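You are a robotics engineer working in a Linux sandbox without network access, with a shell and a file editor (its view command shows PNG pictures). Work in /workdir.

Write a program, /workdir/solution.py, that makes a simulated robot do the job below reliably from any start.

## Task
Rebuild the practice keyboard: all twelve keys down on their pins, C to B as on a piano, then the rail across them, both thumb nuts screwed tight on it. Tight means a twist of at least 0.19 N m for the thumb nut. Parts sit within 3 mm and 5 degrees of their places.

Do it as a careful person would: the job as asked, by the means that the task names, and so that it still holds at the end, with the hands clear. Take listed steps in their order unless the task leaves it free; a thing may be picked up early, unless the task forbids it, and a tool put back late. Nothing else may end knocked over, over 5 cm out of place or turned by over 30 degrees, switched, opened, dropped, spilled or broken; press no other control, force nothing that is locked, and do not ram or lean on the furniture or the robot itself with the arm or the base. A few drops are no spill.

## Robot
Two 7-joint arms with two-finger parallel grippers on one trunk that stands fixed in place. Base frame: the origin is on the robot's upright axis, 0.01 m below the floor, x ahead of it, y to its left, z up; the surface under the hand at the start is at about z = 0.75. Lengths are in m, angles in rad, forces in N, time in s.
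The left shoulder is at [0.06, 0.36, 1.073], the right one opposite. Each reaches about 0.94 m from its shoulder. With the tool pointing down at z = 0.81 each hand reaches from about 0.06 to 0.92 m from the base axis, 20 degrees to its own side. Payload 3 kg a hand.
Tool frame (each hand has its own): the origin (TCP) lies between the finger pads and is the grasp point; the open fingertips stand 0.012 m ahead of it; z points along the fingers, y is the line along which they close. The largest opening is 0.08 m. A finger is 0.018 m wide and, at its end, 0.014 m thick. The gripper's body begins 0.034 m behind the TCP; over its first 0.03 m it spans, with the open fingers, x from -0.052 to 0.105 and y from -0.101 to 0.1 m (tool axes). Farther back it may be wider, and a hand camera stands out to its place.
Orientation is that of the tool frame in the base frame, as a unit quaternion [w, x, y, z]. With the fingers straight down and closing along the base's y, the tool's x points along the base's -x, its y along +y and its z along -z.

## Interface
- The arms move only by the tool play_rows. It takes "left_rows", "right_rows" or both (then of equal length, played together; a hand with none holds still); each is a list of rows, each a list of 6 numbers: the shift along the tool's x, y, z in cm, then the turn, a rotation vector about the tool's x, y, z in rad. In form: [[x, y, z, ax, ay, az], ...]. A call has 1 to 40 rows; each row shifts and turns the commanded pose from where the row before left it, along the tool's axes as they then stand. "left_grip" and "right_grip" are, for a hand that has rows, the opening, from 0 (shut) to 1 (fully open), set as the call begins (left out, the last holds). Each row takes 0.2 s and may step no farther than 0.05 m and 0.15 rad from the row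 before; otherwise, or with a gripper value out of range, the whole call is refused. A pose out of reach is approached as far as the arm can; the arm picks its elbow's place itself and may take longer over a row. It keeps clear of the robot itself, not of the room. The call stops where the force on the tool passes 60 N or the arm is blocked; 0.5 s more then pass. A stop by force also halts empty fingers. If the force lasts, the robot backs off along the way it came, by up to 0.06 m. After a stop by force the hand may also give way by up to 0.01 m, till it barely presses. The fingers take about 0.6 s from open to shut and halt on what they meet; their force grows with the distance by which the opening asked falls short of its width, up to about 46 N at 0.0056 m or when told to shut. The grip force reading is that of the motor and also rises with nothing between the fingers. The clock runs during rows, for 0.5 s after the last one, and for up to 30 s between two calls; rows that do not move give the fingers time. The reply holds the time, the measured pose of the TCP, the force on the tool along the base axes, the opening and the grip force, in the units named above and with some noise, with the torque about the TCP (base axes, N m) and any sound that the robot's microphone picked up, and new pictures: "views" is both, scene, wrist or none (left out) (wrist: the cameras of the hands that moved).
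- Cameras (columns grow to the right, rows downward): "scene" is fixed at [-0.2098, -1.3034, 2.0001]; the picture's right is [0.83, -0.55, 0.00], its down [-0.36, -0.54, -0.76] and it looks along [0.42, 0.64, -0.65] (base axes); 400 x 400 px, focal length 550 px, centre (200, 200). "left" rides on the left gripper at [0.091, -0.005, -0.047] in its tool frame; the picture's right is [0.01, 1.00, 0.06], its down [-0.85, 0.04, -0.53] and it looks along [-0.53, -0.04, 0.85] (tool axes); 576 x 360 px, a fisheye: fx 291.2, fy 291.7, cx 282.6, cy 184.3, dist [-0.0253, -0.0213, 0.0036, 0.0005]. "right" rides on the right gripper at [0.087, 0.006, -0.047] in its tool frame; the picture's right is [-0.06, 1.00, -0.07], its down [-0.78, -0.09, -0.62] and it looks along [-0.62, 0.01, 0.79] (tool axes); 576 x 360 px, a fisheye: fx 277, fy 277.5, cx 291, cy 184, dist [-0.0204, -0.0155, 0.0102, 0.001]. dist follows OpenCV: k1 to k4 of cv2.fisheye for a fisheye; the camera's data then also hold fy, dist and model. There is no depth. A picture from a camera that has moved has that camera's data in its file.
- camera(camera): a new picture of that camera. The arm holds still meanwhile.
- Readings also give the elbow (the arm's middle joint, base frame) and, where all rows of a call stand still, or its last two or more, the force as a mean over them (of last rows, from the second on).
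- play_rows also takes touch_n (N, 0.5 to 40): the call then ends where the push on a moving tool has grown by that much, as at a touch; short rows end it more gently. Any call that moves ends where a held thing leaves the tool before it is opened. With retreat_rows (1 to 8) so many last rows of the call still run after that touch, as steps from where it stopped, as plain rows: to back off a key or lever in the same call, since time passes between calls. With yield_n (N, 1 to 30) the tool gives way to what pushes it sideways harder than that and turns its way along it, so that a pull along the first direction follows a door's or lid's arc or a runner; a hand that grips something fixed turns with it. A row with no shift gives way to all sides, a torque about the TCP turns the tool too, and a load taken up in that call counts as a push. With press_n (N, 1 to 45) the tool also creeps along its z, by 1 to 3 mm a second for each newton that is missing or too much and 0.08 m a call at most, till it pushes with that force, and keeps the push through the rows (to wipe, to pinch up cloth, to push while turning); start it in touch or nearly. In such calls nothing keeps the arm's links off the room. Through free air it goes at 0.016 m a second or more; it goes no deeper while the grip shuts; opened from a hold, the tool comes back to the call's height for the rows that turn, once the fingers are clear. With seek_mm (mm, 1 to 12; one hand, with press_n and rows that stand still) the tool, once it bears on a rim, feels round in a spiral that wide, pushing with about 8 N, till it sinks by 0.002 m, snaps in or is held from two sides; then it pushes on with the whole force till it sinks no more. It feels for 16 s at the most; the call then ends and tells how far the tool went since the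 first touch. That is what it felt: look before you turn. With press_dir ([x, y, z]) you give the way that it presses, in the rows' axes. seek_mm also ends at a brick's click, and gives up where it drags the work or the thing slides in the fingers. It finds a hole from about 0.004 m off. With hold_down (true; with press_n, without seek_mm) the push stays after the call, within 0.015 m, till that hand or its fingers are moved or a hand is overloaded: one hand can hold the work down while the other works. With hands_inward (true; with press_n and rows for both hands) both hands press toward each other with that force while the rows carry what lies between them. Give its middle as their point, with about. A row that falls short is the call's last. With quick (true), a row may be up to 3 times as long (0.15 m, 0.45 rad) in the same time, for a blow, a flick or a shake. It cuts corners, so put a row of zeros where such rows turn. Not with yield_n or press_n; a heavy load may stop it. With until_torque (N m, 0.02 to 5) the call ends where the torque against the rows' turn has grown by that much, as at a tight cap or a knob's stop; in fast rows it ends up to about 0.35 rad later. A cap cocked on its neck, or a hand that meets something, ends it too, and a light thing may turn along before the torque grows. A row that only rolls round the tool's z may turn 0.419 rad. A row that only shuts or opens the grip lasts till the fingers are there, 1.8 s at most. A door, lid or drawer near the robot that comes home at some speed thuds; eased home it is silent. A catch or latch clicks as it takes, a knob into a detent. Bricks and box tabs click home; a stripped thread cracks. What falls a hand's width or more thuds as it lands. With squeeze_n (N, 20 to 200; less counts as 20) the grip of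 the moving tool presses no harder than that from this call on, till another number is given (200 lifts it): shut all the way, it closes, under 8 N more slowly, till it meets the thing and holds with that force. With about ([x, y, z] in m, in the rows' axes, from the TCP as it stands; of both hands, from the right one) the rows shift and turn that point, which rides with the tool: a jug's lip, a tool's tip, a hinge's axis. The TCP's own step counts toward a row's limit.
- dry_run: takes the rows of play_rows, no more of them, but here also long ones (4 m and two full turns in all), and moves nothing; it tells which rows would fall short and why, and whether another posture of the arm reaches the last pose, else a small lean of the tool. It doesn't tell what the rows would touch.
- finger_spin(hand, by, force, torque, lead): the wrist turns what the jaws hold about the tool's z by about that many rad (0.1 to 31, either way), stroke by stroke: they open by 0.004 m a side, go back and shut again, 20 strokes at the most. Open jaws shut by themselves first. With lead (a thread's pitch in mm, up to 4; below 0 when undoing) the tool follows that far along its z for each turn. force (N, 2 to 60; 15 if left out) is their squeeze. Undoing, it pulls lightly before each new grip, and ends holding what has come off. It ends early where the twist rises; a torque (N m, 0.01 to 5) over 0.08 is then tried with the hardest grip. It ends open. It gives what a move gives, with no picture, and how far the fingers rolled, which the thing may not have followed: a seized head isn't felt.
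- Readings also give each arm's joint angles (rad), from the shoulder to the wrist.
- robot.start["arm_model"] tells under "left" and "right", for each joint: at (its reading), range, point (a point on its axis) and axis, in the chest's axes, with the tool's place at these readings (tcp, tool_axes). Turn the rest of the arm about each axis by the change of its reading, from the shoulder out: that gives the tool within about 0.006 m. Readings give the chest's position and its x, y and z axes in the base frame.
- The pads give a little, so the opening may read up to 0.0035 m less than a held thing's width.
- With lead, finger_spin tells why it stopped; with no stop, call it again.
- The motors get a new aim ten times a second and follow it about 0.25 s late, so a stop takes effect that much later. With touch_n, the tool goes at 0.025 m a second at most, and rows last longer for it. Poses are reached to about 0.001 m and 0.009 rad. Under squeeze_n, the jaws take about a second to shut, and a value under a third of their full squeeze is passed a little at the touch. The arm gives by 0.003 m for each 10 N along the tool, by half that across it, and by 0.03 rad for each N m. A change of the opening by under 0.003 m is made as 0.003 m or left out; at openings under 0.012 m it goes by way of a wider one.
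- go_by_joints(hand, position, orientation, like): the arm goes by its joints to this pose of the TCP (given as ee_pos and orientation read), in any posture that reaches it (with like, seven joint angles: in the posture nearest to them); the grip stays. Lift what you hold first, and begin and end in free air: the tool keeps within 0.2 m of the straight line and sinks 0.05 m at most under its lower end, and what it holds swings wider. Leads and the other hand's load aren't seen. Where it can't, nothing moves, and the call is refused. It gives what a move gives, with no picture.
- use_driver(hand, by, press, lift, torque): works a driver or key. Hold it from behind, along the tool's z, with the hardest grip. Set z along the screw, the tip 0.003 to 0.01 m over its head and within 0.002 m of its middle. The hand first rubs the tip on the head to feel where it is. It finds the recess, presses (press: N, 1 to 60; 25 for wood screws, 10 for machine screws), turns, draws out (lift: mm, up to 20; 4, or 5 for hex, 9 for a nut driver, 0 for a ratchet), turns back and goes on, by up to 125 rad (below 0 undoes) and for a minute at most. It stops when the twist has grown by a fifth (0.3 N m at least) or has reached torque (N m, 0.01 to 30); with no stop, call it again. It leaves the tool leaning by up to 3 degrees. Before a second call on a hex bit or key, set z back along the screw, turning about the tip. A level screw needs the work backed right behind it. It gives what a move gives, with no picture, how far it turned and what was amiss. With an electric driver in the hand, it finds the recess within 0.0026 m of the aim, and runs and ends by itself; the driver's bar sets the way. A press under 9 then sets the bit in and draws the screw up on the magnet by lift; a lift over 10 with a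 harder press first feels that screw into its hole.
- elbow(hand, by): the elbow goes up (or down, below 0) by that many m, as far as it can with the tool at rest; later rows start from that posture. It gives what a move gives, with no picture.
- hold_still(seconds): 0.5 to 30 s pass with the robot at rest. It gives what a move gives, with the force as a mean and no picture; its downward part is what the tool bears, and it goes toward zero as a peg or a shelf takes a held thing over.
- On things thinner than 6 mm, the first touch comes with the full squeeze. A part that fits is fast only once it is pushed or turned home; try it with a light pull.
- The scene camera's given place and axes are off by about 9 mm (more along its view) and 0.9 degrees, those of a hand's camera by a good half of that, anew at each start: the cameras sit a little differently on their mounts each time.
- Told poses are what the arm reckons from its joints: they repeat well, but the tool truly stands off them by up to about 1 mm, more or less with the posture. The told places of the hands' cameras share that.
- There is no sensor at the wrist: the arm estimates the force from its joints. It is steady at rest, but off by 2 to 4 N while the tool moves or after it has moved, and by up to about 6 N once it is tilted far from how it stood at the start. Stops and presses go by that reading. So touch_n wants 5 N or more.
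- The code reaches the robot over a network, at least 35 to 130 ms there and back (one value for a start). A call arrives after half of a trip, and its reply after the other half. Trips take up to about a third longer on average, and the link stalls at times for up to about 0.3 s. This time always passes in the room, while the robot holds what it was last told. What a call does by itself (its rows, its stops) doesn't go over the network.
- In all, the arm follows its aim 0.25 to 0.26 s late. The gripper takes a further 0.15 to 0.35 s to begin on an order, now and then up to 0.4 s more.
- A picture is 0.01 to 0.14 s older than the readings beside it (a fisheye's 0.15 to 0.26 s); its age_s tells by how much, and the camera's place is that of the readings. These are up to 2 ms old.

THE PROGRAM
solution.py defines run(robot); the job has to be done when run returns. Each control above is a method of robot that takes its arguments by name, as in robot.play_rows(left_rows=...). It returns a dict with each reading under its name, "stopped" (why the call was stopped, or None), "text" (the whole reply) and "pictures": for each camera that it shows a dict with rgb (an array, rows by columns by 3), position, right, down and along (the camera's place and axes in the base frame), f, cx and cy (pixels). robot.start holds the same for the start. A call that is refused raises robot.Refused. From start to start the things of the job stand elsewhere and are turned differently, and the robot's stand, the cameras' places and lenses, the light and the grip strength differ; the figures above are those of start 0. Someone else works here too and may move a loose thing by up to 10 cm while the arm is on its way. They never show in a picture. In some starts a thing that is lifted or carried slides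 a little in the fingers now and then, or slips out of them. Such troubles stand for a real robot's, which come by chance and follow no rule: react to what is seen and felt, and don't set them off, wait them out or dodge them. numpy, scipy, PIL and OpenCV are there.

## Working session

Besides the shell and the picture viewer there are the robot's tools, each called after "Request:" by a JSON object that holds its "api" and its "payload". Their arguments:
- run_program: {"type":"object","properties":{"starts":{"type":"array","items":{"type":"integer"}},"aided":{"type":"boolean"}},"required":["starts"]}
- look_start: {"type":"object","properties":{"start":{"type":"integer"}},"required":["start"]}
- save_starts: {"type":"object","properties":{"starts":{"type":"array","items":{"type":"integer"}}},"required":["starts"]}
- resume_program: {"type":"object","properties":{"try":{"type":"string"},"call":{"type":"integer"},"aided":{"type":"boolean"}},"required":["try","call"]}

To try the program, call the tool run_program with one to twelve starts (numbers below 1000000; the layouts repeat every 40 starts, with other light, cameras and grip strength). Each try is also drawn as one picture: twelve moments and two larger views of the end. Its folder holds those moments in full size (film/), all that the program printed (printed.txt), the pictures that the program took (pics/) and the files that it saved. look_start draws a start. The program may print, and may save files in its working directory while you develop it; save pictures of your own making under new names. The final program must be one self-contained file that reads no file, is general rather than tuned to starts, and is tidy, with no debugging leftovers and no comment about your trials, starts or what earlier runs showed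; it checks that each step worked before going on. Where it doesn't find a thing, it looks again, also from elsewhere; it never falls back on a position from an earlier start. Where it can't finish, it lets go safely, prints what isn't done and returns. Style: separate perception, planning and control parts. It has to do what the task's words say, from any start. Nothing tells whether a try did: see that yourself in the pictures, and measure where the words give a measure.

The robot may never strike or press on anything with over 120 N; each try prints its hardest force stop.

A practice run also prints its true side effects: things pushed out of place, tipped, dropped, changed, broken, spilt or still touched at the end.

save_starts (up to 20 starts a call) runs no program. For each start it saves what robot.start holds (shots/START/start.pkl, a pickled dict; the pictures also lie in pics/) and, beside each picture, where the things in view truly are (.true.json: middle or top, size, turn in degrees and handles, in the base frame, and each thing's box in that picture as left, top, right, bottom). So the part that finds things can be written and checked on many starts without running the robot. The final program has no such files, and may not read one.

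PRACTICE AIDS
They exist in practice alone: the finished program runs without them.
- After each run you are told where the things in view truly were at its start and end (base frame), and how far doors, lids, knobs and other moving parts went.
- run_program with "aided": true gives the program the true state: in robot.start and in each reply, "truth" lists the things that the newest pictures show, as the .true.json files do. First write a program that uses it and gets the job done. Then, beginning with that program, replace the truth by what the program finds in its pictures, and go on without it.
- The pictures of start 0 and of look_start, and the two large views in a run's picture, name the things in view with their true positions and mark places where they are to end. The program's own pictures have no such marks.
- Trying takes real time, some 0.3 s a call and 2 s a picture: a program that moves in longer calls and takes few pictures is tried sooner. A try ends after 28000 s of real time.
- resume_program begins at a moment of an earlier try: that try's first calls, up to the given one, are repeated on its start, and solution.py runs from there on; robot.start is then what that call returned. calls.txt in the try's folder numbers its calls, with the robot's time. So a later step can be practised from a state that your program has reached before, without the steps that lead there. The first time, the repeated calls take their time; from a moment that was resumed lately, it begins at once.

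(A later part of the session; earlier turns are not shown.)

```bash
cd /workdir && ls runs | tail -12 && wc -l src/* && cat src/h_job.py
```

```text
007_start0
009_start0
009_start2
009_start7
010_start0
010_start2
011_start0
011_start17
011_start2
011_start22
011_start30
011_start7
  119 src/a_geometry.py
  200 src/b_shapes.py
  188 src/c_views.py
  170 src/d_detect.py
  164 src/e_bench.py
  228 src/f_plan.py
  114 src/g_control.py
  274 src/h_job.py
 1457 total
# ======================================================================================
# Control: the job
# ======================================================================================

NUT_LEAD = 1.0
NUT_TORQUE = 0.3


@dataclass
class Held:
    """A part in a hand, with its pose in the tool's axes."""
    arm: Arm
    part: Body
    in_tool: np.ndarray

    def tool_for(self, part_pose):
        return part_pose @ inverse(self.in_tool)


class Job:
    """Looks, plans and moves, one part at a time, and checks each step."""

    def __init__(self, robot):
        self.refusal = robot.Refused
        self.arms = {hand: Arm(robot, hand) for hand in SIDES}
        self.bench = Bench()
        self.planner = Planner(self.bench, {hand: arm.reach for hand, arm in self.arms.items()})
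        self.parked = set()
        self.tight = set()
        self.held = None
        self.trouble_spot = None

    # ---- getting about

    def rise(self, arm):
        """Lifts a hand straight up to the height at which it clears everything."""
        height = self.bench.table + TRAVEL_HEIGHT
        if arm.aim[2, 3] < height - 3:
            arm.move(at_height(arm.aim, height), step=14)

    def park(self, arm):
        if arm.hand not in self.parked:
            self.rise(arm)
            arm.move(shift(350, 560 * SIDES[arm.hand], self.bench.table + 300) @ FINGERS_DOWN)
            arm.raise_elbow()
            self.parked.add(arm.hand)

    def use(self, hand):
        """Gives one arm the bench, with the other out of its way."""
        for arm in self.arms.values():
            if arm.hand != hand:
                self.park(arm)
        self.parked.discard(hand)
        self.rise(self.arms[hand])
        return self.arms[hand]

    def travel(self, arm, tool, **options):
        self.rise(arm)
        arm.move(at_height(tool, self.bench.table + TRAVEL_HEIGHT), **options)
        arm.raise_elbow()

    # ---- looking

    def look_at(self, point, distance, yaw=0.0, slant=0.3, hand=None):
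        arm = self.use(hand or ('left' if point[1] > 0 else 'right'))
        tool = arm.viewpoint(point, distance, yaw, slant)
        arm.move(at_height(tool, max(tool[2, 3], self.bench.table + TRAVEL_HEIGHT)), opening=FULL_OPENING)
        return arm.look()

    def survey_views(self, hand, rounds):
        """Pictures of this hand's half of the table, from other places in each round."""
        views = []
        for column, y in enumerate(np.array([560, 330, 100]) + 50 * (rounds % 2)):
            for x, slant in [(450, 0.0), (620, 0.15), (790, 0.4)][::(-1) ** (column + 1)]:
                point = (x - 40 * (rounds % 2), y * SIDES[hand], self.bench.table)
                views.append(self.look_at(point, 330 - 25 * (rounds % 3), 0.4 * ((rounds + 1) % 3 - 1), slant, hand))
        return views

    def frame_views(self, hand, felts):
        """Close pictures of the frame with the hand turned and tilted in many ways."""
        views = []
        for yaw, slant, distance in ((0.9, 0.5, 170), (0, 0.0, 200), (0, 0.55, 170), (-1.1, 0.4, 170),
                                     (-2.1, 0.1, 200), (-3.0, 0.5, 170)):
            reach = self.arms[hand].reach
            yaw = reach.azimuth(felts.pose) + yaw * SIDES[hand]
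            views.append(self.look_at(felts.point(z=25), distance, yaw, slant, hand))
        return views

    def get_bearings(self, rounds):
        """Finds the frame, tunes the cameras on it and finds the parts."""
        views = [view for hand in SIDES for view in self.survey_views(hand, rounds)]
        felts = next(filter(None, (detect_frame(view, self.bench.table) for view in reversed(views))), None)
        if not felts:
            raise Setback('the frame was not found')
        close = [view for hand in reversed(SIDES) for view in self.frame_views(hand, felts)]
        if not self.bench.calibrate(felts, views + close):
            raise Setback('the pictures of the frame do not agree')
        self.bench.find_parts(views)
        self.bench.map_free_table(views)

    def look_around(self, point):
        """Looks for missing parts near a point."""
        views = [self.look_at(point + (x, y, 0), 310, yaw, 0.25, 'left' if point[1] > 0 else 'right')
                 for x, y, yaw in ((-50, 70, 0.3), (60, 0, 0), (-50, -70, -0.3))]
        self.bench.follow_loose(views)
        self.bench.find_parts(views)

    def search(self, rounds):
        for hand in SIDES:
            views = self.survey_views(hand, rounds)
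            self.bench.follow_loose(views)
            self.bench.find_parts(views)

    def read_keys(self):
        """Takes closer looks at white keys till their letters are beyond doubt."""
        for yaw in (0.0, 0.5, -0.5):
            for key in self.bench.name_keys():
                self.bench.read_letters([self.look_at(key.point(0, LETTER_Y, KEY_TOP), 185, yaw, 0.3)])
        self.bench.name_keys()

    # ---- handling

    def pick_up(self, move):
        """Takes a part after a last look at it; returns the move as it stands after that look."""
        arm, part = self.use(move.hand), move.part
        self.trouble_spot = part.point()
        self.travel(arm, part.pose @ move.grip, opening=50)
        self.bench.follow_loose([arm.look()])
        move = self.planner.refined(move) if part in self.bench.loose else None
        if not move:
            raise Setback('things do not lie as they did')
        self.travel(arm, part.pose @ move.grip, opening=opening_for(part, move.play))
        if arm.creep(shift(z=28) @ part.pose @ move.grip):
            raise Setback('the hand met something above the part')
        if self.bench.confirm(part, [arm.look()]) is False:
            raise Setback('the part is not under the hand')
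        tool = part.pose @ move.grip
        arm.home_in(shift(z=28) @ tool, 0.5 if move.play < 3 else 0.9)
        if arm.creep(tool) and arm.tool[2, 3] > tool[2, 3] + 2:
            raise Setback('the hand met something beside the part')
        arm.set_fingers(0)
        if not arm.holds(part):
            arm.set_fingers(max(arm.opening + 4, opening_for(part, move.play)))
            raise Setback('the fingers did not close on the part')
        x, _, z = place(inverse(arm.tool) @ tool)
        self.bench.loose.remove(part)
        self.held = Held(arm, part, shift(x, 0, z) @ inverse(move.grip))
        self.rise(arm)
        return move

    def let_go(self, play):
        held, self.held = self.held, None
        held.arm.set_fingers(opening_for(held.part, play))

    def lay_down(self, goal):
        arm, part = self.held.arm, self.held.part
        self.travel(arm, self.held.tool_for(goal))
        arm.creep(shift(z=16) @ self.held.tool_for(goal))
        arm.creep(self.held.tool_for(goal), touch=6)
        self.let_go(5)
        part.pose = goal
        self.bench.loose.append(part)
        self.rise(arm)

    def line_up(self, move, tips):
        """Holds a part over its pegs, and sees where both truly are."""
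        held, bench = self.held, self.bench
        arm, part = held.arm, held.part
        on_frame = inverse(bench.frame.pose) @ move.goal
        if arm.creep(shift(z=tips + 14) @ held.tool_for(move.goal)):
            arm.move(shift(z=8) @ arm.aim)
        view = arm.look()
        part.pose = arm.tool @ held.in_tool
        if not arm.holds(part) or not locate_held(view, part):
            raise Setback('the part does not sit in the fingers as it did')
        held.in_tool = inverse(arm.tool) @ part.pose
        if not bench.follow_frame([view], part):
            raise Setback('the frame is not where it was')
        move.goal = bench.frame.pose @ on_frame

    def thread_on(self, move):
        """Lowers the held part onto its pins or studs and lets go of it."""
        held, seat = self.held, move.seat
        arm, part = held.arm, held.part
        tips = (seat.peg_tip - seat.position[2]) * part.scale
        self.travel(arm, held.tool_for(move.goal))
        for _ in range(5):
            self.line_up(move, tips)
            seated = held.tool_for(move.goal)
            release = self.planner.release_height(part, inverse(held.in_tool), move.goal, seat)
            release = seat.highest_release * part.scale if release is None else release
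            arm.creep(shift(z=tips + 2.5) @ seated)
            arm.home_in(shift(z=tips + 2.5) @ seated)
            arm.creep(shift(z=release) @ seated, touch=7)
            height = arm.tool[2, 3] - seated[2, 3]
            log('  down', round(height, 1), 'of', round(release, 1), 'tips', round(tips, 1), (place(arm.tool) - place(seated)) @ move.goal[:3, :2], arm.reading('wrist_force'))  #dbg
            if height < tips - {'nut': 3.5, 'rail': 8}.get(part.kind, 10):
                self.let_go(3)
                self.bench.fitted[seat] = part
                return
        raise Setback(f'{seat.name} would not go on')

    def tighten(self, seat, arm):
        """Spins a nut down its stud till the twist has risen to the torque."""
        nut = self.bench.fitted[seat]
        for _ in range(6):
            stud = place(self.bench.seat_pose(seat))
            arm.home_in(shift(*(stud - place(arm.tool))[:2]) @ arm.tool)
            stopped = arm.skill('finger_spin', by=30.0, lead=NUT_LEAD, torque=NUT_TORQUE)
            log('  spin', stopped, place(arm.tool) - stud, arm.reply['fingers rolled'])  #dbg
            if stopped and 'torque' in stopped:
                self.tight.add(seat)
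                return
            self.bench.follow_frame([arm.look()])
        raise Setback(f'{seat.name} did not get tight')

    def check_seat(self, seat, hand):
        bench = self.bench
        arm = self.use(hand)
        view = self.look_at(bench.frame.point(0, -20, 46), 260, arm.reach.unwrapped_yaw(arm.aim), 0.25, hand)
        traces = bench.follow_frame([view])
        if traces:  #dbg
            log('  seated', {s.name: (round(support(traces, p)[0], 2).item(), round(1e3 * wrap(heading(p.pose) - heading(bench.frame.pose)))) for s, p in bench.fitted.items() if s is seat or support(traces, p)[0] < .9})  #dbg
        bench.settle_frame(bench.frame.pose)

    # ---- the whole job

    def step(self, setbacks, troubled):
        """Does the next thing that is needed."""
        bench = self.bench
        if not bench.frame:
            self.get_bearings(setbacks)
        if troubled:
            self.look_around(self.trouble_spot)
        if bench.missing():
            self.search(setbacks + 1)
        self.read_keys()
        move = self.planner.next_move()
        if not move:
            raise Setback(f'not found: {bench.missing()}' if bench.missing() else 'no part can be taken')
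        log('MOVE', move.hand, move.part.kind, move.seat and move.seat.name, place(move.grip), np.r_[yaw_and_lean(move.grip)], move.play, round(move.cost, 1))  #dbg
        move = self.pick_up(move)
        if not move.seat:
            self.lay_down(move.goal)
            return
        self.thread_on(move)
        if move.seat in NUT_SEATS:
            self.tighten(move.seat, self.arms[move.hand])
        self.check_seat(move.seat, move.hand)

    def undone(self):
        return ([f'{seat.name} is not on' for stage in STAGES for seat in stage if seat not in self.bench.fitted]
                + [f'{seat.name} is not tight' for seat in NUT_SEATS if seat not in self.tight])

    def run(self):
        setbacks, troubled = 0, False
        while self.undone() and setbacks < 4:
            try:
                self.step(setbacks, troubled)
                troubled = False
            except (Setback, self.refusal) as trouble:
                print('Setback:', trouble)
                log('SETBACK', trouble)  #dbg
                setbacks, troubled = setbacks + 1, self.trouble_spot is not None
                if self.held and self.held.arm.holds(self.held.part): break  #dbg
                if self.held:
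                    self.trouble_spot, self.held = place(at_height(self.held.arm.tool, self.bench.table)), None
        for arm in self.arms.values():
            self.park(arm)
        print('Not done: ' + str(len(self.undone())) if self.undone() else 'The keyboard is rebuilt.')


def run(robot):
    Job(robot).run()
```

```bash
cd /workdir && cat src/g_control.py src/a_geometry.py src/b_shapes.py
```

```text
# ======================================================================================
# Control: one arm
# ======================================================================================

STILL = [0.0] * 6
TOUCH = 9.0


class Arm:
    """Moves one hand by rows, and keeps track of the pose that it was last told."""

    def __init__(self, robot, hand):
        self.robot, self.hand = robot, hand
        self.reply = robot.start
        self.reach = Reach(robot.start, hand)
        self.mount = Placed()
        self.aim = self.tool
        camera = inverse(self.tool) @ self.view().told
        self.gaze = shift(*place(camera)) @ turn(y=np.arctan2(camera[0, 2], camera[2, 2]) + 0.12)

    def reading(self, name):
        return self.reply[f'{self.hand}_{name}']

    @property
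    def tool(self):
        rotation = Rotation.from_quat(np.roll(self.reading('orientation'), -1)).as_matrix()
        return pose(1000 * np.array(self.reading('ee_pos')), rotation)

    @property
    def opening(self):
        return 1000 * self.reading('opening')

    def holds(self, part):
        return -4.5 < self.opening - opening_for(part, 0) < 2.5

    def view(self):
        return View(self.reply['pictures'][self.hand], self.mount, self.tool, self.opening)

    def play(self, rows, opening=None, **options):
        """Plays rows; returns why they were stopped, or None."""
        if opening is not None:
            options[f'{self.hand}_grip'] = float(np.clip(opening / FULL_OPENING, 0, 1))
        for first in range(0, len(rows), 40):
            self.reply = self.robot.play_rows(**{f'{self.hand}_rows': rows[first:first + 40]}, **options)
            for row in rows[first:first + 40]:
                self.aim = self.aim @ shift(*10 * np.array(row[:3])) @ turn(*row[3:])
            if self.reply['stopped'] or 'press_n' in options or 'now the measured' in self.reply['text']:
                self.aim = self.tool
                break
        return self.reply['stopped']

    def skill(self, name, **options):
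        """Runs one of the robot's own routines with this hand; returns why it stopped, or None."""
        self.reply = getattr(self.robot, name)(hand=self.hand, **options)
        self.aim = self.tool
        return self.reply['stopped']

    def rows_to(self, target, step):
        """Rows along a straight line, turning the way round that the last joint allows."""
        start, end = (np.r_[place(tool), yaw_and_lean(tool)[1], self.reach.unwrapped_yaw(tool)]
                      for tool in (self.aim, target))
        way = end - start
        count = int(np.ceil(max(length(way[:3]) / step, (length(way[3:6]) + abs(way[6])) / 0.14, 1)))
        rows, last = [], self.aim
        for state in np.linspace(start, end, count + 1)[1:]:
            tool = shift(*state[:3]) @ turn(*state[3:6]) @ turn(z=state[6]) @ FINGERS_DOWN
            change, last = inverse(last) @ tool, tool
            rows.append(np.r_[place(change) / 10, turn_vector(change)].tolist())
        return rows

    def move(self, target, step=40.0, **options):
        """Goes through free air."""
        stopped = self.play(self.rows_to(target, step), **options)
        if stopped or length(place(self.tool) - place(target)) > 12:
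            raise Setback(f'the {self.hand} hand did not get there: {stopped or "out of reach"}')

    def creep(self, target, touch=TOUCH):
        """Goes slowly, making up for how the tool stands off its aim; tells whether it met something."""
        aim = target @ inverse(self.tool) @ self.aim
        return bool(self.play(self.rows_to(aim, 5.0), touch_n=touch))

    def home_in(self, target, tolerance=0.5):
        """Trims the measured pose toward a target close by."""
        for _ in range(4):
            error = inverse(target) @ self.tool
            if length((place(self.tool) - place(target))[:2]) < tolerance and abs(heading(error)) < tolerance / 120:
                break
            self.move(target @ inverse(self.tool) @ self.aim)
        log('  home', _, place(self.tool) - place(target), 1e3 * turn_vector(inverse(target) @ self.tool))  #dbg

    def set_fingers(self, opening):
        self.play([STILL], opening)

    def look(self):
        self.play([STILL], views='wrist')
        return self.view()

    def within_reach(self, tool):
        """This pose, drawn toward the shoulder as far as is needed to reach it."""
        inward = unit((self.reach.shoulder - place(tool)) * (1, 1, 0))
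        while self.reach.spare_length(tool) < 15:
            tool = shift(*5 * inward) @ tool
        return tool

    def viewpoint(self, point, distance, yaw, slant):
        """The tool pose from which the camera looks at a point, slanting this far from straight down."""
        gaze = shift(*point) @ turn(z=yaw) @ turn(y=-slant) @ shift(z=distance) @ FINGERS_DOWN
        return self.within_reach(gaze @ inverse(self.gaze))

    def raise_elbow(self):
        if abs(self.reading('joint angles')[2]) > 0.5:
            self.skill('elbow', by=0.15)


"""Rebuilds the practice keyboard: twelve keys on their pins, then the rail, then both thumb nuts.

Lengths are in millimetres, angles in radians and forces in newtons; a pose is a 4 x 4 matrix.
"""
import itertools
from dataclasses import dataclass, field

import cv2
import numpy as np
from scipy.ndimage import gaussian_filter1d
from scipy.optimize import linear_sum_assignment
from scipy.spatial.transform import Rotation

SIDES = {'left': 1, 'right': -1}
FULL_OPENING = 80.0


class Setback(Exception):
    """A step did not work; the job goes on after a fresh look."""


# ======================================================================================
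# Geometry
# ======================================================================================

UP = np.array([0.0, 0.0, 1.0])
FINGERS_DOWN = np.diag([-1.0, 1.0, -1.0, 1.0])


def pose(position=(0, 0, 0), rotation=np.eye(3)):
    matrix = np.eye(4)
    matrix[:3, :3], matrix[:3, 3] = rotation, position
    return matrix


def shift(x=0.0, y=0.0, z=0.0):
    return pose((x, y, z))


def turn(x=0.0, y=0.0, z=0.0):
    return pose(rotation=Rotation.from_rotvec([x, y, z]).as_matrix())


def turn_vector(matrix):
    return Rotation.from_matrix(matrix[:3, :3]).as_rotvec()


def inverse(matrix):
    return np.linalg.inv(matrix)


def transform(matrix, points):
    return np.asarray(points, float) @ matrix[:3, :3].T + matrix[:3, 3]


def place(matrix):
    return matrix[:3, 3]


def heading(matrix):
    return np.arctan2(matrix[1, 0], matrix[0, 0])


def at_height(matrix, z):
    return shift(z=z - matrix[2, 3]) @ matrix


def wrap(angle):
    return (angle + np.pi) % (2 * np.pi) - np.pi


def length(vectors):
    return np.linalg.norm(vectors, axis=-1)


def unit(vectors):
    return vectors / (length(vectors)[..., None] + 1e-12)


def box(xs, ys, zs):
    """A box, as the matrix that maps the cube from -1 to 1 onto it."""
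    limits = np.array([xs, ys, zs], float)
    return pose(limits.mean(1), np.diag(np.ptp(limits, axis=1) / 2))


def grown(boxes, margin):
    boxes = boxes.copy()
    boxes[:, :3, :3] *= 1 + margin / np.linalg.norm(boxes[:, :3, :3], axis=1, keepdims=True)
    return boxes


def joined(groups):
    return np.concatenate([np.zeros((0, 4, 4)), *groups])


def gap(first, second):
    """A lower bound on the distance between two groups of boxes; below zero where they overlap."""
    def along_faces(a, b):
        half = np.linalg.norm(a[:, :3, :3], axis=1)
        normals = (a[:, :3, :3] / half[:, None]).transpose(0, 2, 1)
        apart = abs(np.einsum('nij,nmj->nmi', normals, b[None, :, :3, 3] - a[:, None, :3, 3]))
        return (apart - half[:, None] - abs(normals[:, None] @ b[None, :, :3, :3]).sum(-1)).max(-1)

    return np.maximum(along_faces(first, second), along_faces(second, first).T).min(initial=np.inf)


def hidden(eye, points, boxes):
    """Tells for each point whether a box stands between it and the eye."""
    covered = np.zeros(len(points), bool)
    last = 1 - 2.0 / length(points - eye)
    for into_box in inverse(boxes):
        start = transform(into_box, eye)[:, None]
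        way = into_box[:3, :3] @ (points - eye).T + 1e-9
        low, high = (-1 - start) / way, (1 - start) / way
        enter, leave = np.minimum(low, high).max(0), np.maximum(low, high).min(0)
        covered |= (enter < leave) & (enter < last) & (leave > 0)
    return covered


# ======================================================================================
# Shapes, at nominal size. Own axes: x to the player's right, y to the back, z up.
# ======================================================================================

KEY_ORDER = ['C', 'black', 'D', 'black', 'E', 'F', 'black', 'G', 'black', 'A', 'black', 'B']
HEAD_OFFSETS = {'C': 4.74, 'D': 0.0, 'E': -4.74, 'F': 5.1, 'G': 1.7, 'A': -1.7, 'B': -5.1}
LETTERS = list(HEAD_OFFSETS)
LETTER_Y = -130.0
WHITE_PITCH = 23.75
PIN_XS = WHITE_PITCH * np.r_[np.arange(0.5, 5) * 3 / 5 - 3.5, np.arange(0.5, 7) * 4 / 7 - 0.5]
BALANCE_Y, PIN_SPAN, PIN_TIP = 16.7, 90.6, 59.5
STUD_X, STUD_Y, STUD_TIP = 97.0, -3.45, 77.0
FELT_Y, FELT_SPAN = -90.1, 200.7
KEY_BED, RAIL_BED, NUT_BED = 30.0, 49.0, 63.0
KEY_HALF, KEY_TOP, KEY_TAIL = 6.33, 16.0, 115.1

# How the colour changes across an edge, going inward: weights of red, green and blue.
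ANY, GREENER, BLUER = (0, 0, 0), (-1, 1, 0), (-0.3, 0, 1)
LIGHTER, DARKER = (0, 0.65, 0.35), (0, -1, 0)

# The letters on the white keys, one character per square millimetre.
GLYPHS = """
............. ............. ............. ++++++++++++. ............. ............. .............
............. ............. +###++++++... +####+++++#+. ............. ............. ++++++++.....
...++++++##+. +##+++++++... +###.....++.. .+###.....++. ...+++++++... ....+##+..... +####++##+...
..###.....++. +##+...+##+.. .##+.....+... .+###.....++. .+##+....++.. ....####..... .+##+..+###..
.+##......++. .##+....###.. +##+......... .+###........ .##+......+.. ....++##+.... .+##+...###..
.##+......... +##+....+##+. +##+......... .+###........ +##.......... ...++.###.... .+##+...###..
+##+......... +##+....+##+. +###...++.... .+###....+... ###.......... ...+..+##.... .+##+..+##+..
+##+......... +##+....+##+. +###+++#+.... .+###+..++... ##+.......... ..++..+##+... .+##+++##+...
+##+......... +##+....+##+. .###...++.... .+###+++#+... ##+.....+++.. ..++...###... .+##++++##+..
+##+......... +##+....+##+. .###......... .+###...++... ###.....+##+. ..#++++###+.. .+##+...+##+.
+##+......... .##+....+##+. +##+......... .+##+....+... +##.....+##.. .++....+##+.. .+##+....###.
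.###.......+. .##+....+##.. .##+......+.. .+##+........ .##+....+##.. .+......###.. .+##+....###.
.+##+.....++. .##+...+##+.. +##+......+.. .+###........ ..##+...+##.. ++......+##+. .+##+....###.
..+##++..+++. +##++++++.... +###++++++#.. .+###........ ...+++++++... ++......+###. .+##+...+##+.
....+++++++.. ............. ++++++++++... +####++...... ............. +........++.. ++#+++++++...
"""


class Shape:
    """Boxes that fill a thing, and sample points on the edges that show it in a picture."""

    def __init__(self, width=0.0, height=0.0):
        self.width, self.height = width, height
        self.boxes = np.zeros((0, 4, 4))
        self.edges = np.zeros((0, 5, 3))
        self.radii = np.zeros(0)

    def add_box(self, xs, ys, zs):
        self.boxes = joined([self.boxes, [box(xs, ys, zs)]])

    def add_edge(self, start, end, inward, facing, tone, count, radius=0.0):
        """An edge that shows from the side it is facing; with a radius, one outline of a rod."""
        along = unit(np.subtract(end, start))
        points = np.linspace(start, end, count + 2)[1:-1]
        rows = [[point, along, inward, facing, tone] for point in points]
        self.edges = np.concatenate([self.edges, np.reshape(rows, (-1, 5, 3))])
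        self.radii = np.append(self.radii, [radius] * count)

    def add_rectangle(self, xs, ys, z, tone, counts, facing=lambda inward: UP):
        """A level outline, with so many points on its front, right, back and left side."""
        corners = np.array([(xs[i], ys[j], z) for i, j in ((0, 0), (1, 0), (1, 1), (0, 1))])
        for start, end, count in zip(corners, np.roll(corners, -1, 0), counts):
            inward = np.cross(UP, unit(end - start))
            self.add_edge(start, end, inward, facing(inward), tone, count)

    def add_circle(self, centre, radius, tone, count, facing=lambda inward: UP):
        for angle in np.linspace(0, 2 * np.pi, count, endpoint=False):
            inward = np.array([np.cos(angle), np.sin(angle), 0])
            point, along = centre - radius * inward, np.cross(UP, inward)
            self.add_edge(point - along, point + along, inward, facing(inward), tone, 1)

    def add_rod(self, x, y, zs, radius, tone, count):
        for side in (-radius, radius):
            self.add_edge((x, y, zs[0]), (x, y, zs[1]), UP, UP, tone, count, side)


def felt_shape():
    """The frame's two green felts: their far edges show at their top, their near ones at their foot."""
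    shape = Shape()
    for ys, top, foot, counts in (((-120.06, -60.12), 21.7, 20.2, (24, 10) * 2),
                                  ((97.84, 123.34), 30.05, 27.9, (30, 6) * 2)):
        shape.add_rectangle((-83.55, 83.55), ys, top, GREENER, counts, lambda inward: inward + 0.3 * UP)
        shape.add_rectangle((-83.55, 83.55), ys, foot, GREENER, counts, lambda inward: -inward)
    return shape


def frame_shape():
    shape = felt_shape()
    shape.add_box((-108.5, 108.5), (-144.5, 143.2), (0, 17.5))
    shape.add_box((-86, 86), (-144.5, -134), (17, 40))
    shape.add_box((-86, 86), (10.7, 22.7), (17, 27))
    shape.add_box((-84.7, 84.7), (95.4, 125.8), (17, 27))
    shape.add_rectangle((-108.3, 108.3), (25, 142.9), 17, ANY, (0, 14, 24, 14), lambda inward: inward)
    shape.add_rectangle((-86, 86), (12.75, 20.61), 28.74, DARKER, (30, 0) * 2)
    shape.add_rectangle((-86, 86), (10.7, 22.66), 19.75, LIGHTER, (24, 0) * 2, lambda inward: -inward)
    shape.add_rectangle((-84.67, 84.67), (95.35, 125.83), 19.75, LIGHTER, (24, 6) * 2, lambda inward: -inward)
    for side in (-1, 1):
        x = side * STUD_X
        shape.add_box((side * 86, side * 108.5), (-143, 17), (17, 49))
        shape.add_box((x - 2.5, x + 2.5), (STUD_Y - 2.5, STUD_Y + 2.5), (49, STUD_TIP))
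        shape.add_rod(x, STUD_Y, (52, 74), 3.1, BLUER, 8)
    for x, (y, tip) in itertools.product(PIN_XS, ((BALANCE_Y, PIN_TIP), (BALANCE_Y + PIN_SPAN, 55))):
        shape.add_box((x - 1.5, x + 1.5), (y - 1.5, y + 1.5), (27, tip))
        shape.add_rod(x, y, (27, tip), 1.45, ANY, 3)
    return shape


def key_shape(kind):
    """A key with its origin under the balance hole; 'white' stands for one whose letter is unread."""
    shape = Shape(2 * KEY_HALF, KEY_TOP)
    stem = (-KEY_HALF, KEY_HALF)
    shape.add_box(stem, (-101.5, KEY_TAIL), (0, KEY_TOP))
    for y, half in ((0, 2.78), (PIN_SPAN, 3.26)):
        shape.add_rectangle((-2.04, 2.04), (y - half, y + half), KEY_TOP, DARKER, (2, 1) * 2)
    if kind == 'black':
        shape.add_box((-4.7, 4.7), (-96, -34.5), (KEY_TOP, 27))
        shape.add_rectangle(stem, (-30, KEY_TAIL), KEY_TOP, LIGHTER, (0, 20, 3, 20))
        shape.add_rectangle(stem, (-101.5, -34.5), KEY_TOP, DARKER, (0, 0, 3, 0), lambda inward: -inward)
        shape.add_rectangle((-4.5, 4.5), (-96, -34.5), 27, DARKER, (0, 8, 3, 8), lambda inward: inward)
        return shape
    shape.add_rectangle(stem, (-102.7, KEY_TAIL), KEY_TOP, LIGHTER, (0, 28, 3, 28))
    shape.add_rectangle(stem, (-147.4, -28.25), KEY_TOP, BLUER, (3, 0, 3, 0))
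    if kind == 'white':
        shape.add_box((-16.5, 16.5), (-147.4, -102.7), (0, KEY_TOP))
    else:
        head = (HEAD_OFFSETS[kind] - 11.38, HEAD_OFFSETS[kind] + 11.38)
        shape.add_box(head, (-147.4, -102.7), (0, KEY_TOP))
        shape.add_rectangle(head, (-147.4, -102.7), KEY_TOP, LIGHTER, (0, 6) * 2)
    return shape


def rail_shape():
    shape = Shape(22.0, 14.0)
    shape.add_box((-108.5, 108.5), (-11, 11), (0, 14))
    shape.add_rectangle((-108.5, 108.5), (-11, 11), 14, ANY, (28, 5) * 2)
    for side in (-1, 1):
        shape.add_circle((side * STUD_X, 0, 14), 3.3, DARKER, 10)
    return shape


def nut_shape():
    shape = Shape(25.3, 16.0)
    shape.add_box((-12.2, 12.2), (-4, 4), (0, 16))
    shape.boxes = np.array([turn(z=angle) @ shape.boxes[0] for angle in np.arange(4) * np.pi / 4])
    shape.add_circle((0, 0, 16), 3.0, DARKER, 12)
    shape.add_circle((0, 0, 16), 12.3, ANY, 24)
    return shape


def gripper_boxes(opening):
    """The fingers, the palm and the camera, in the tool's axes."""
    fingers = [box((-half, half), (side * opening / 2, side * (opening / 2 + thickness)), zs)
               for side in (-1, 1)
               for half, thickness, zs in ((9.5, 14.5, (-2, 12.5)), (10, 21, (-16, -2)), (11, 28, (-34, -16)))]
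    return np.array(fingers + [box((-30, 30), (-102, 102), (-120, -34)),
                               box((-54, 112), (-32, 32), (-120, -34))])


SHAPES = {kind: key_shape(kind) for kind in LETTERS + ['white', 'black']}
SHAPES.update(rail=rail_shape(), nut=nut_shape(), frame=frame_shape(), felts=felt_shape())


@dataclass(eq=False)
class Placed:
    """Something whose pose and size a fit may adjust."""
    pose: np.ndarray = field(default_factory=pose)
    scale: float = 1.0


@dataclass(eq=False)
class Body(Placed):
    """The frame or a part; `reading` sums up how well each letter matched on a white key."""
    kind: str = 'frame'
    reading: np.ndarray = field(default_factory=lambda: np.zeros(len(LETTERS)))

    @property
    def shape(self):
        return SHAPES[self.kind]

    @property
    def family(self):
        return 'white' if self.kind in LETTERS else self.kind

    @property
    def matrix(self):
        return self.pose @ np.diag([self.scale] * 3 + [1.0])

    @property
    def boxes(self):
        return self.matrix @ self.shape.boxes

    def point(self, x=0.0, y=0.0, z=0.0):
        return transform(self.matrix, (x, y, z))

    def moved_to(self, new_pose):
        return Body(new_pose, self.scale, self.kind)
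```

```bash
cd /workdir && cat src/e_bench.py src/f_plan.py
```

```text
# ======================================================================================
# Perception: what is known of the bench
# ======================================================================================

@dataclass(frozen=True)
class Seat:
    """Where a part belongs on the frame, and from how high above that it may be let go."""
    name: str
    kind: str
    position: tuple
    peg_tip: float
    highest_release: float


KEY_SEATS = [Seat(f'key {k + 1} ({kind})', kind, (PIN_XS[k], BALANCE_Y, KEY_BED), PIN_TIP, 15.5)
             for k, kind in enumerate(KEY_ORDER)]
RAIL_SEATS = [Seat('the rail', 'rail', (0, STUD_Y, RAIL_BED), STUD_TIP, 14)]
NUT_SEATS = [Seat(f'the {name} thumb nut', 'nut', (-side * STUD_X, STUD_Y, NUT_BED), STUD_TIP, 0)
             for name, side in SIDES.items()]
STAGES = [KEY_SEATS, RAIL_SEATS, NUT_SEATS]

NOMINAL_TABLE = 745.0
WOBBLE = even_slack(0.3, 0.001)
SEATED = slack(0.4, 0.7, 0.3, 0.002, 0.01, 0.007)


class Bench:
    """The table's height, the frame, the parts that lie loose and those that are fitted."""

    def __init__(self):
        self.table = NOMINAL_TABLE
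        self.frame = None
        self.loose = []
        self.fitted = {}
        self.free_table = np.zeros((0, 2))

    def bodies(self, *without):
        return [body for body in [self.frame, *self.fitted.values(), *self.loose] if body not in without]

    def obstacles(self, *without):
        return joined(body.boxes for body in self.bodies(*without))

    def seat_pose(self, seat):
        return self.frame.pose @ shift(*np.array(seat.position) * self.frame.scale)

    def open_seats(self):
        """The empty seats of the first stage that is not complete."""
        for stage in STAGES:
            seats = [seat for seat in stage if seat not in self.fitted]
            if seats:
                return seats
        return []

    def missing(self):
        """The families of the parts that are neither fitted nor known to lie somewhere."""
        wanted = [Body(kind=seat.kind).family for stage in STAGES for seat in stage if seat not in self.fitted]
        for part in self.loose:
            wanted.remove(part.family)
        return wanted

    def calibrate(self, felts, views):
        """Fits the frame's pose and size, the table's height and the cameras' mounts together."""
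        views = views_of(views, felts)
        slacks = {felts: slack(20, 20, 15, about_z=0.1, scale=0.06)}
        for view in views:
            slacks.update({view.mount: even_slack(6, 0.012), view.wobble: WOBBLE})
        fit = Fit(views, [felts], slacks)
        fit.run(25, 15, 8, 4)
        felts.kind = 'frame'
        traces = fit.run(2, 1, 1)
        log('calibrated', place(felts.pose), felts.scale, np.array([support([t], felts)[0] for t in traces]))  #dbg
        agreed = support(traces, felts)[0] > 0.65
        if agreed:
            self.frame, self.table = felts, felts.pose[2, 3]
        else:
            for view in views:
                view.mount.pose = pose()
        return agreed

    def find_parts(self, views):
        """Adds those of the missing parts that the views show."""
        for part in detect_parts(views, self.table, self.frame.scale, self.bodies()):
            log('  found', part.kind, place(part.pose), round(part.merit, 2))  #dbg
            if part.family in self.missing() and length(part.point() - self.frame.point()) < 750:
                self.loose.append(part)
        self.read_letters(views)

    def read_letters(self, views):
        for key in self.loose:
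            if key.family == 'white':
                key.reading = key.reading + sum(read_letter(view, key, self.obstacles(key)) for view in views)

    def name_keys(self):
        """Gives the loose white keys the letters that fit best; returns the keys still in doubt."""
        keys = [part for part in self.loose if part.family == 'white']
        letters = [LETTERS.index(seat.kind) for seat in KEY_SEATS if seat.kind in LETTERS and seat not in self.fitted]
        scores = np.array([key.reading[letters] for key in keys]).reshape(len(keys), len(letters))
        rows, columns = linear_sum_assignment(scores, maximize=True)
        doubtful = []
        for row, column in zip(rows, columns):
            keys[row].kind = LETTERS[letters[column]]
            otherwise = scores.copy()
            otherwise[row, column] = -100
            lead = scores[rows, columns].sum() - otherwise[linear_sum_assignment(otherwise, maximize=True)].sum()
            if lead < 0.15:
                doubtful.append(keys[row])
        return doubtful

    def confirm(self, part, views):
        """Refines a loose part's pose. True if the views bear it out, False if not, None if they do not show it."""
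        trial = part.moved_to(part.pose)
        share, count = support(Fit(views, [trial], {trial: LYING}, self.bodies(part)).run(4, 2, 1), trial)
        log('  follow', part.kind, round(share, 2), count, place(trial.pose) - place(part.pose))  #dbg
        if count < 0.35 * len(part.shape.edges):
            return None
        if share > 0.65:
            part.pose = at_height(trial.pose, self.table)
        return bool(share > 0.65)

    def follow_loose(self, views):
        """Refines the loose parts that the views show, and forgets those that are no longer there."""
        for part in list(self.loose):
            witnesses = views_of(views, part)
            if witnesses and self.confirm(part, witnesses) is False:
                self.loose.remove(part)

    def follow_frame(self, views, held=None):
        """Fits the frame with all that is on it. Returns the traces, or None if it is not where it was."""
        before = self.frame.pose
        riders = list(self.fitted.values())
        slacks = {self.frame: slack(3, 3, 0.3, 0.001, 0.001, 0.02), **{part: SEATED for part in riders}}
        self.settle_frame(before)
        traces = Fit(views, list(slacks), slacks, self.loose + [held] * bool(held),
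                     {part: self.frame for part in riders}).run(4, 2, 1, 0.7)
        share, count = support(traces, self.frame, *riders)
        log('  frame', np.round([share, count, *support(traces, self.frame)], 2), place(inverse(before) @ self.frame.pose), 1e3 * turn_vector(inverse(before) @ self.frame.pose))  #dbg
        if share > 0.55 and count > 40 and support(traces, self.frame)[0] > 0.35:
            return traces
        self.settle_frame(before)
        return None

    def settle_frame(self, rough):
        """Sets the frame level on the table, with the fitted parts squarely in their seats."""
        self.frame.pose = shift(*place(rough)[:2], self.table) @ turn(z=heading(rough))
        for seat, part in self.fitted.items():
            part.pose = self.seat_pose(seat)

    def map_free_table(self, views):
        """Notes the spots between the things of the job where no other thing covers the table."""
        corners = np.concatenate([transform(solid, list(itertools.product((-1, 1), repeat=3)))
                                  for solid in self.obstacles()])[:, :2]
        hull = cv2.convexHull(corners.astype(np.float32))
        grid = itertools.product(*(np.arange(low, high, 15.0) for low, high in zip(corners.min(0), corners.max(0))))
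        spots = np.array([(x, y, self.table) for x, y in grid if cv2.pointPolygonTest(hull, (x, y), False) > 0])
        votes = np.zeros(len(spots))
        for view in views:
            seen = view.shows(spots, [grown(self.obstacles(), 6)]) & (unit(view.eye - spots)[:, 2] > 0.7)
            if seen.sum() > 50:
                shades = np.log(np.maximum(view.colours(view.project(spots[seen])[None])[0], 0) + 8)
                shades -= np.median(shades, 0)
                votes[seen] += np.where((np.ptp(shades, axis=1) < 0.3) & (abs(shades[:, 1]) < 0.4), 1, -1)
        self.free_table = spots[votes >= 0, :2]


# ======================================================================================
# Planning
# ======================================================================================

TRAVEL_HEIGHT = 120.0


def yaw_and_lean(tool):
    """Splits a tool's orientation into a turn about the vertical and a lean away from it."""
    axis = np.cross(-UP, tool[:3, 2])
    lean = unit(axis) * np.arctan2(length(axis), -tool[2, 2])
    return heading(turn(*-lean) @ tool @ FINGERS_DOWN), lean


class Reach:
    """Which poses an arm can take with its elbow up."""

    def __init__(self, start, hand):
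        model = start['arm_model'][hand]
        joints = 1000 * np.array(model['point'])
        to_tool = 1000 * np.array(model['tcp']) - joints[5]
        self.side = SIDES[hand]
        self.shoulder = 1000 * np.array(start['chest position']) + joints[1] @ np.array(start['chest axes'])
        self.span = length(joints[3] - joints[1]) + length(joints[5] - joints[3])
        self.hand_length = abs(to_tool @ model['axis'][6])
        self.wrist_offset = length(np.cross(to_tool, model['axis'][6]))
        self.roll_middle = np.mean(model['range'][6]) * np.sign(to_tool @ model['axis'][6])
        self.roll_range = np.ptp(model['range'][6]) / 2

    def azimuth(self, tool):
        x, y, _ = place(tool @ shift(z=-self.hand_length)) - self.shoulder
        return np.arctan2(y, x)

    def roll(self, tool):
        """How far the last joint stands from the middle of its range."""
        return wrap(self.azimuth(tool) - yaw_and_lean(tool)[0] - self.roll_middle)

    def unwrapped_yaw(self, tool):
        return self.azimuth(tool) - self.roll_middle - self.roll(tool)

    def spare_length(self, tool):
        to_flange = place(tool @ shift(z=-self.hand_length)) - self.shoulder
        outward = unit(to_flange - (to_flange @ tool[:3, 2]) * tool[:3, 2])
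        return self.span - length(to_flange - self.wrist_offset * outward)

    def strain(self, tool):
        """Zero for an easy pose, more toward the arm's limits and infinite beyond them."""
        sideways_lean = abs((turn(z=-self.azimuth(tool)) @ tool)[1, 2])
        spare, spare_roll = self.spare_length(tool), self.roll_range - abs(self.roll(tool)) - 1.5 * sideways_lean
        across = -self.side * tool[1, 3]
        if spare < 8 or spare_roll < 0.25 or across > 290 or length((place(tool) - self.shoulder)[:2]) < 220:
            return np.inf
        return max(0, 45 - spare) / 20 + max(0, 0.8 - spare_roll) + max(0, across) / 400


@dataclass
class Move:
    """One part taken by one hand to its seat or, with no seat, to a better spot on the table."""
    hand: str
    part: Body
    grip: np.ndarray
    play: float
    goal: np.ndarray
    seat: Seat = None
    cost: float = 0.0


def opening_for(part, play):
    return part.shape.width * part.scale + 2 * play


def grips(part):
    """The tool poses, in a part's own axes, in which it can be held; the best come first."""
    if part.kind == 'nut':
        spots = [(0.0, turn(z=angle)) for angle in np.arange(16) * np.pi / 8]
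        depths, tilts = {12.5: 0.0, 8.0: 1.0}, (0, -0.25, 0.25, -0.5, 0.5, -0.75, 0.75)
    elif part.kind == 'rail':
        spots = [(abs(x + 30) / 25, turn(z=angle) @ shift(x * part.scale))
                 for x in range(-100, 101, 10) for angle in (0, np.pi)]
        depths, tilts = {11.0: 0.0, 6.5: 1.5}, (0, -0.25, 0.25, -0.5, 0.5)
    else:
        front = -90 if part.kind == 'black' else -84
        spots = [(abs(y - 30) / 50 + 0.3 * (angle > 0), shift(y=y * part.scale) @ turn(z=angle))
                 for y in range(front, 115, 6) for angle in (-np.pi / 2, np.pi / 2)]
        depths, tilts = {12.5: 0.0, 10.0: 0.7, 7.0: 1.7}, (0, -0.2, 0.2, -0.4, 0.4)
    options = []
    for (spot_cost, spot), (depth, depth_cost), tilt in itertools.product(spots, depths.items(), tilts):
        height = (part.shape.height - depth) * part.scale + 12 * np.cos(tilt) + 7.5 * abs(np.sin(tilt))
        options.append((spot_cost + depth_cost * (1 + 5 * abs(tilt)) + 5 * abs(tilt),
                        spot @ shift(z=height) @ turn(y=tilt) @ FINGERS_DOWN))
    return sorted(options, key=lambda option: option[0])


class Planner:
    """Chooses which part goes next, by which hand and with which grip."""

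    COSTLIEST_FITTING_GRIP = {'nut': 1.1, 'rail': 2.4, 'white': 2.6, 'black': 2.6}

    def __init__(self, bench, reaches):
        self.bench, self.reaches = bench, reaches
        self.known_grips = {}

    def grips(self, part):
        if part.family not in self.known_grips:
            self.known_grips[part.family] = grips(part)
        return self.known_grips[part.family]

    def pickups(self, part, plays, obstacles, costliest=np.inf):
        """Yields the cost, hand, grip and finger play with which a part can be taken where it lies."""
        obstacles = obstacles[length(obstacles[:, :3, 3] - part.point()) < 400]
        for cost, grip in self.grips(part):
            if cost > costliest:
                return
            tool = part.pose @ grip
            for play in plays:
                if gap(tool @ gripper_boxes(opening_for(part, play)), obstacles) > min(0.75 * play, 3):
                    for hand, reach in self.reaches.items():
                        if np.isfinite(reach.strain(tool)):
                            yield cost + reach.strain(tool) + 4 / play, hand, grip, play
                    break

    def release_height(self, part, grip, goal, seat):
        """How far above its seat a part has to be let go for the fingers to stay clear; None if too far."""
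        obstacles = self.bench.obstacles(*self.bench.loose)
        hand = joined(goal @ grip @ gripper_boxes(opening_for(part, play)) for play in (-0.5, 4))
        lowest = None
        for height in np.arange(seat.highest_release * part.scale, -0.5, -1.0):
            if gap(shift(z=height) @ hand, obstacles) < 1.2:
                break
            lowest = height
        return lowest

    def seat_goals(self, part):
        """The open seats for a part, each with every pose in which it may sit there."""
        turns = {'nut': np.arange(8) * np.pi / 4, 'rail': (0, np.pi)}.get(part.kind, (0,))
        return [(seat, self.bench.seat_pose(seat) @ turn(z=angle))
                for seat in self.bench.open_seats() if seat.kind == part.kind for angle in turns]

    def fitting_move(self, part, plays, obstacles):
        """The best way to take a part straight to its seat, if there is one."""
        best = None
        pickups = self.pickups(part, plays, obstacles, self.COSTLIEST_FITTING_GRIP[part.family])
        for tried, (pick_cost, hand, grip, play) in enumerate(pickups):
            if best and tried > 24:
                break
            for seat, goal in self.seat_goals(part):
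                cost = pick_cost + 1.5 * self.reaches[hand].strain(goal @ grip)
                if part.kind == 'nut':
                    cost += 1 - unit(place(goal) - self.bench.frame.point()) @ (goal @ grip)[:3, 0]
                if cost < (best.cost if best else np.inf) and self.release_height(part, grip, goal, seat) is not None:
                    best = Move(hand, part, grip, play, goal, seat, cost)
        return best

    def free_spots(self, part):
        """Yields poses on bare table, with room for the fingers, where a part could be laid; nearest first."""
        bench = self.bench
        obstacles = bench.obstacles(part)
        frame = bench.frame.boxes[:1]
        ends = [(x, y, 0) for x in np.linspace(-1, 1, 7) for y in np.linspace(-1, 1, 7)]
        spots = bench.free_table[::3]
        for spot in spots[np.argsort(length(spots - part.point()[:2]) + 0.5 * abs(spots[:, 0] - 480))]:
            for angle in (0, np.pi) if part.kind != 'rail' else (0, np.pi / 2):
                laid = part.moved_to(shift(*spot, bench.table) @ turn(z=heading(bench.frame.pose) + angle))
                covered = np.concatenate([transform(solid, ends) for solid in laid.boxes])[:, None, :2]
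                if (gap(laid.boxes, frame) > 50 and gap(laid.boxes, obstacles) > 24
                        and length(covered - bench.free_table).min(1).max() < 13):
                    yield laid

    def relay_move(self, part, plays, useful):
        """A way to lay a part on a free spot that `useful` accepts, if there is one."""
        obstacles = self.bench.obstacles(part)
        pickups = sorted(itertools.islice(self.pickups(part, plays, obstacles), 40), key=lambda entry: entry[0])
        turns = {'nut': np.arange(8) * np.pi / 4, 'rail': (0, np.pi)}.get(part.kind, (0,))
        for laid in itertools.islice(self.free_spots(part), 0, 600 if pickups else 0, 3):
            for (cost, hand, grip, play), angle in itertools.product(pickups[:8], turns):
                goal = laid.pose @ turn(z=angle)
                if (self.reaches[hand].strain(goal @ grip) < 1
                        and gap(goal @ grip @ gripper_boxes(opening_for(part, 5)), obstacles) > 4):
                    if useful(laid):
                        return Move(hand, part, grip, play, goal, None, cost)
                    break
        return None

    def straight_move(self, parts, plays):
        moves = [self.fitting_move(part, plays, self.bench.obstacles(part)) for part in parts]
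        return min(filter(None, moves), key=lambda move: move.cost - (move.part.kind == 'black'), default=None)

    def two_step_move(self, parts, plays):
        """Lays a part where it can be taken to its seat from."""
        for part in parts:
            def easy_from(laid):
                onward = self.fitting_move(laid, (5,), self.bench.obstacles(part))
                return onward and self.reaches[onward.hand].strain(laid.pose @ onward.grip) < 0.6

            move = self.relay_move(part, plays, easy_from)
            if move:
                return move
        return None

    def clearing_move(self, parts, plays):
        """Lays aside another part that keeps the fingers from one of these."""
        for part, other in itertools.product(parts, self.bench.loose):
            if other is not part and gap(part.boxes, other.boxes) < 22:
                move = self.relay_move(other, plays, lambda laid: True)
                if move:
                    return move
        return None

    def refined(self, move):
        """The same move after a closer look at the part, or a like one; None if there is none any more."""
        part, obstacles = move.part, self.bench.obstacles(move.part)
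        hand = part.pose @ move.grip @ gripper_boxes(opening_for(part, move.play))
        if gap(hand, obstacles) > min(0.6 * move.play, 2.5):
            return move
        other = self.next_move(only=part)
        return other if other and other.part is part and other.hand == move.hand else None

    def next_move(self, only=None):
        wanted = {seat.kind for seat in self.bench.open_seats()}
        parts = [part for part in self.bench.loose if part.kind in wanted and only in (None, part)]
        for plays in ((5, 3, 2), (1.2,)):
            for strategy in (self.straight_move, self.two_step_move, self.clearing_move):
                move = strategy(parts, plays)
                if move:
                    return move
        return None
```

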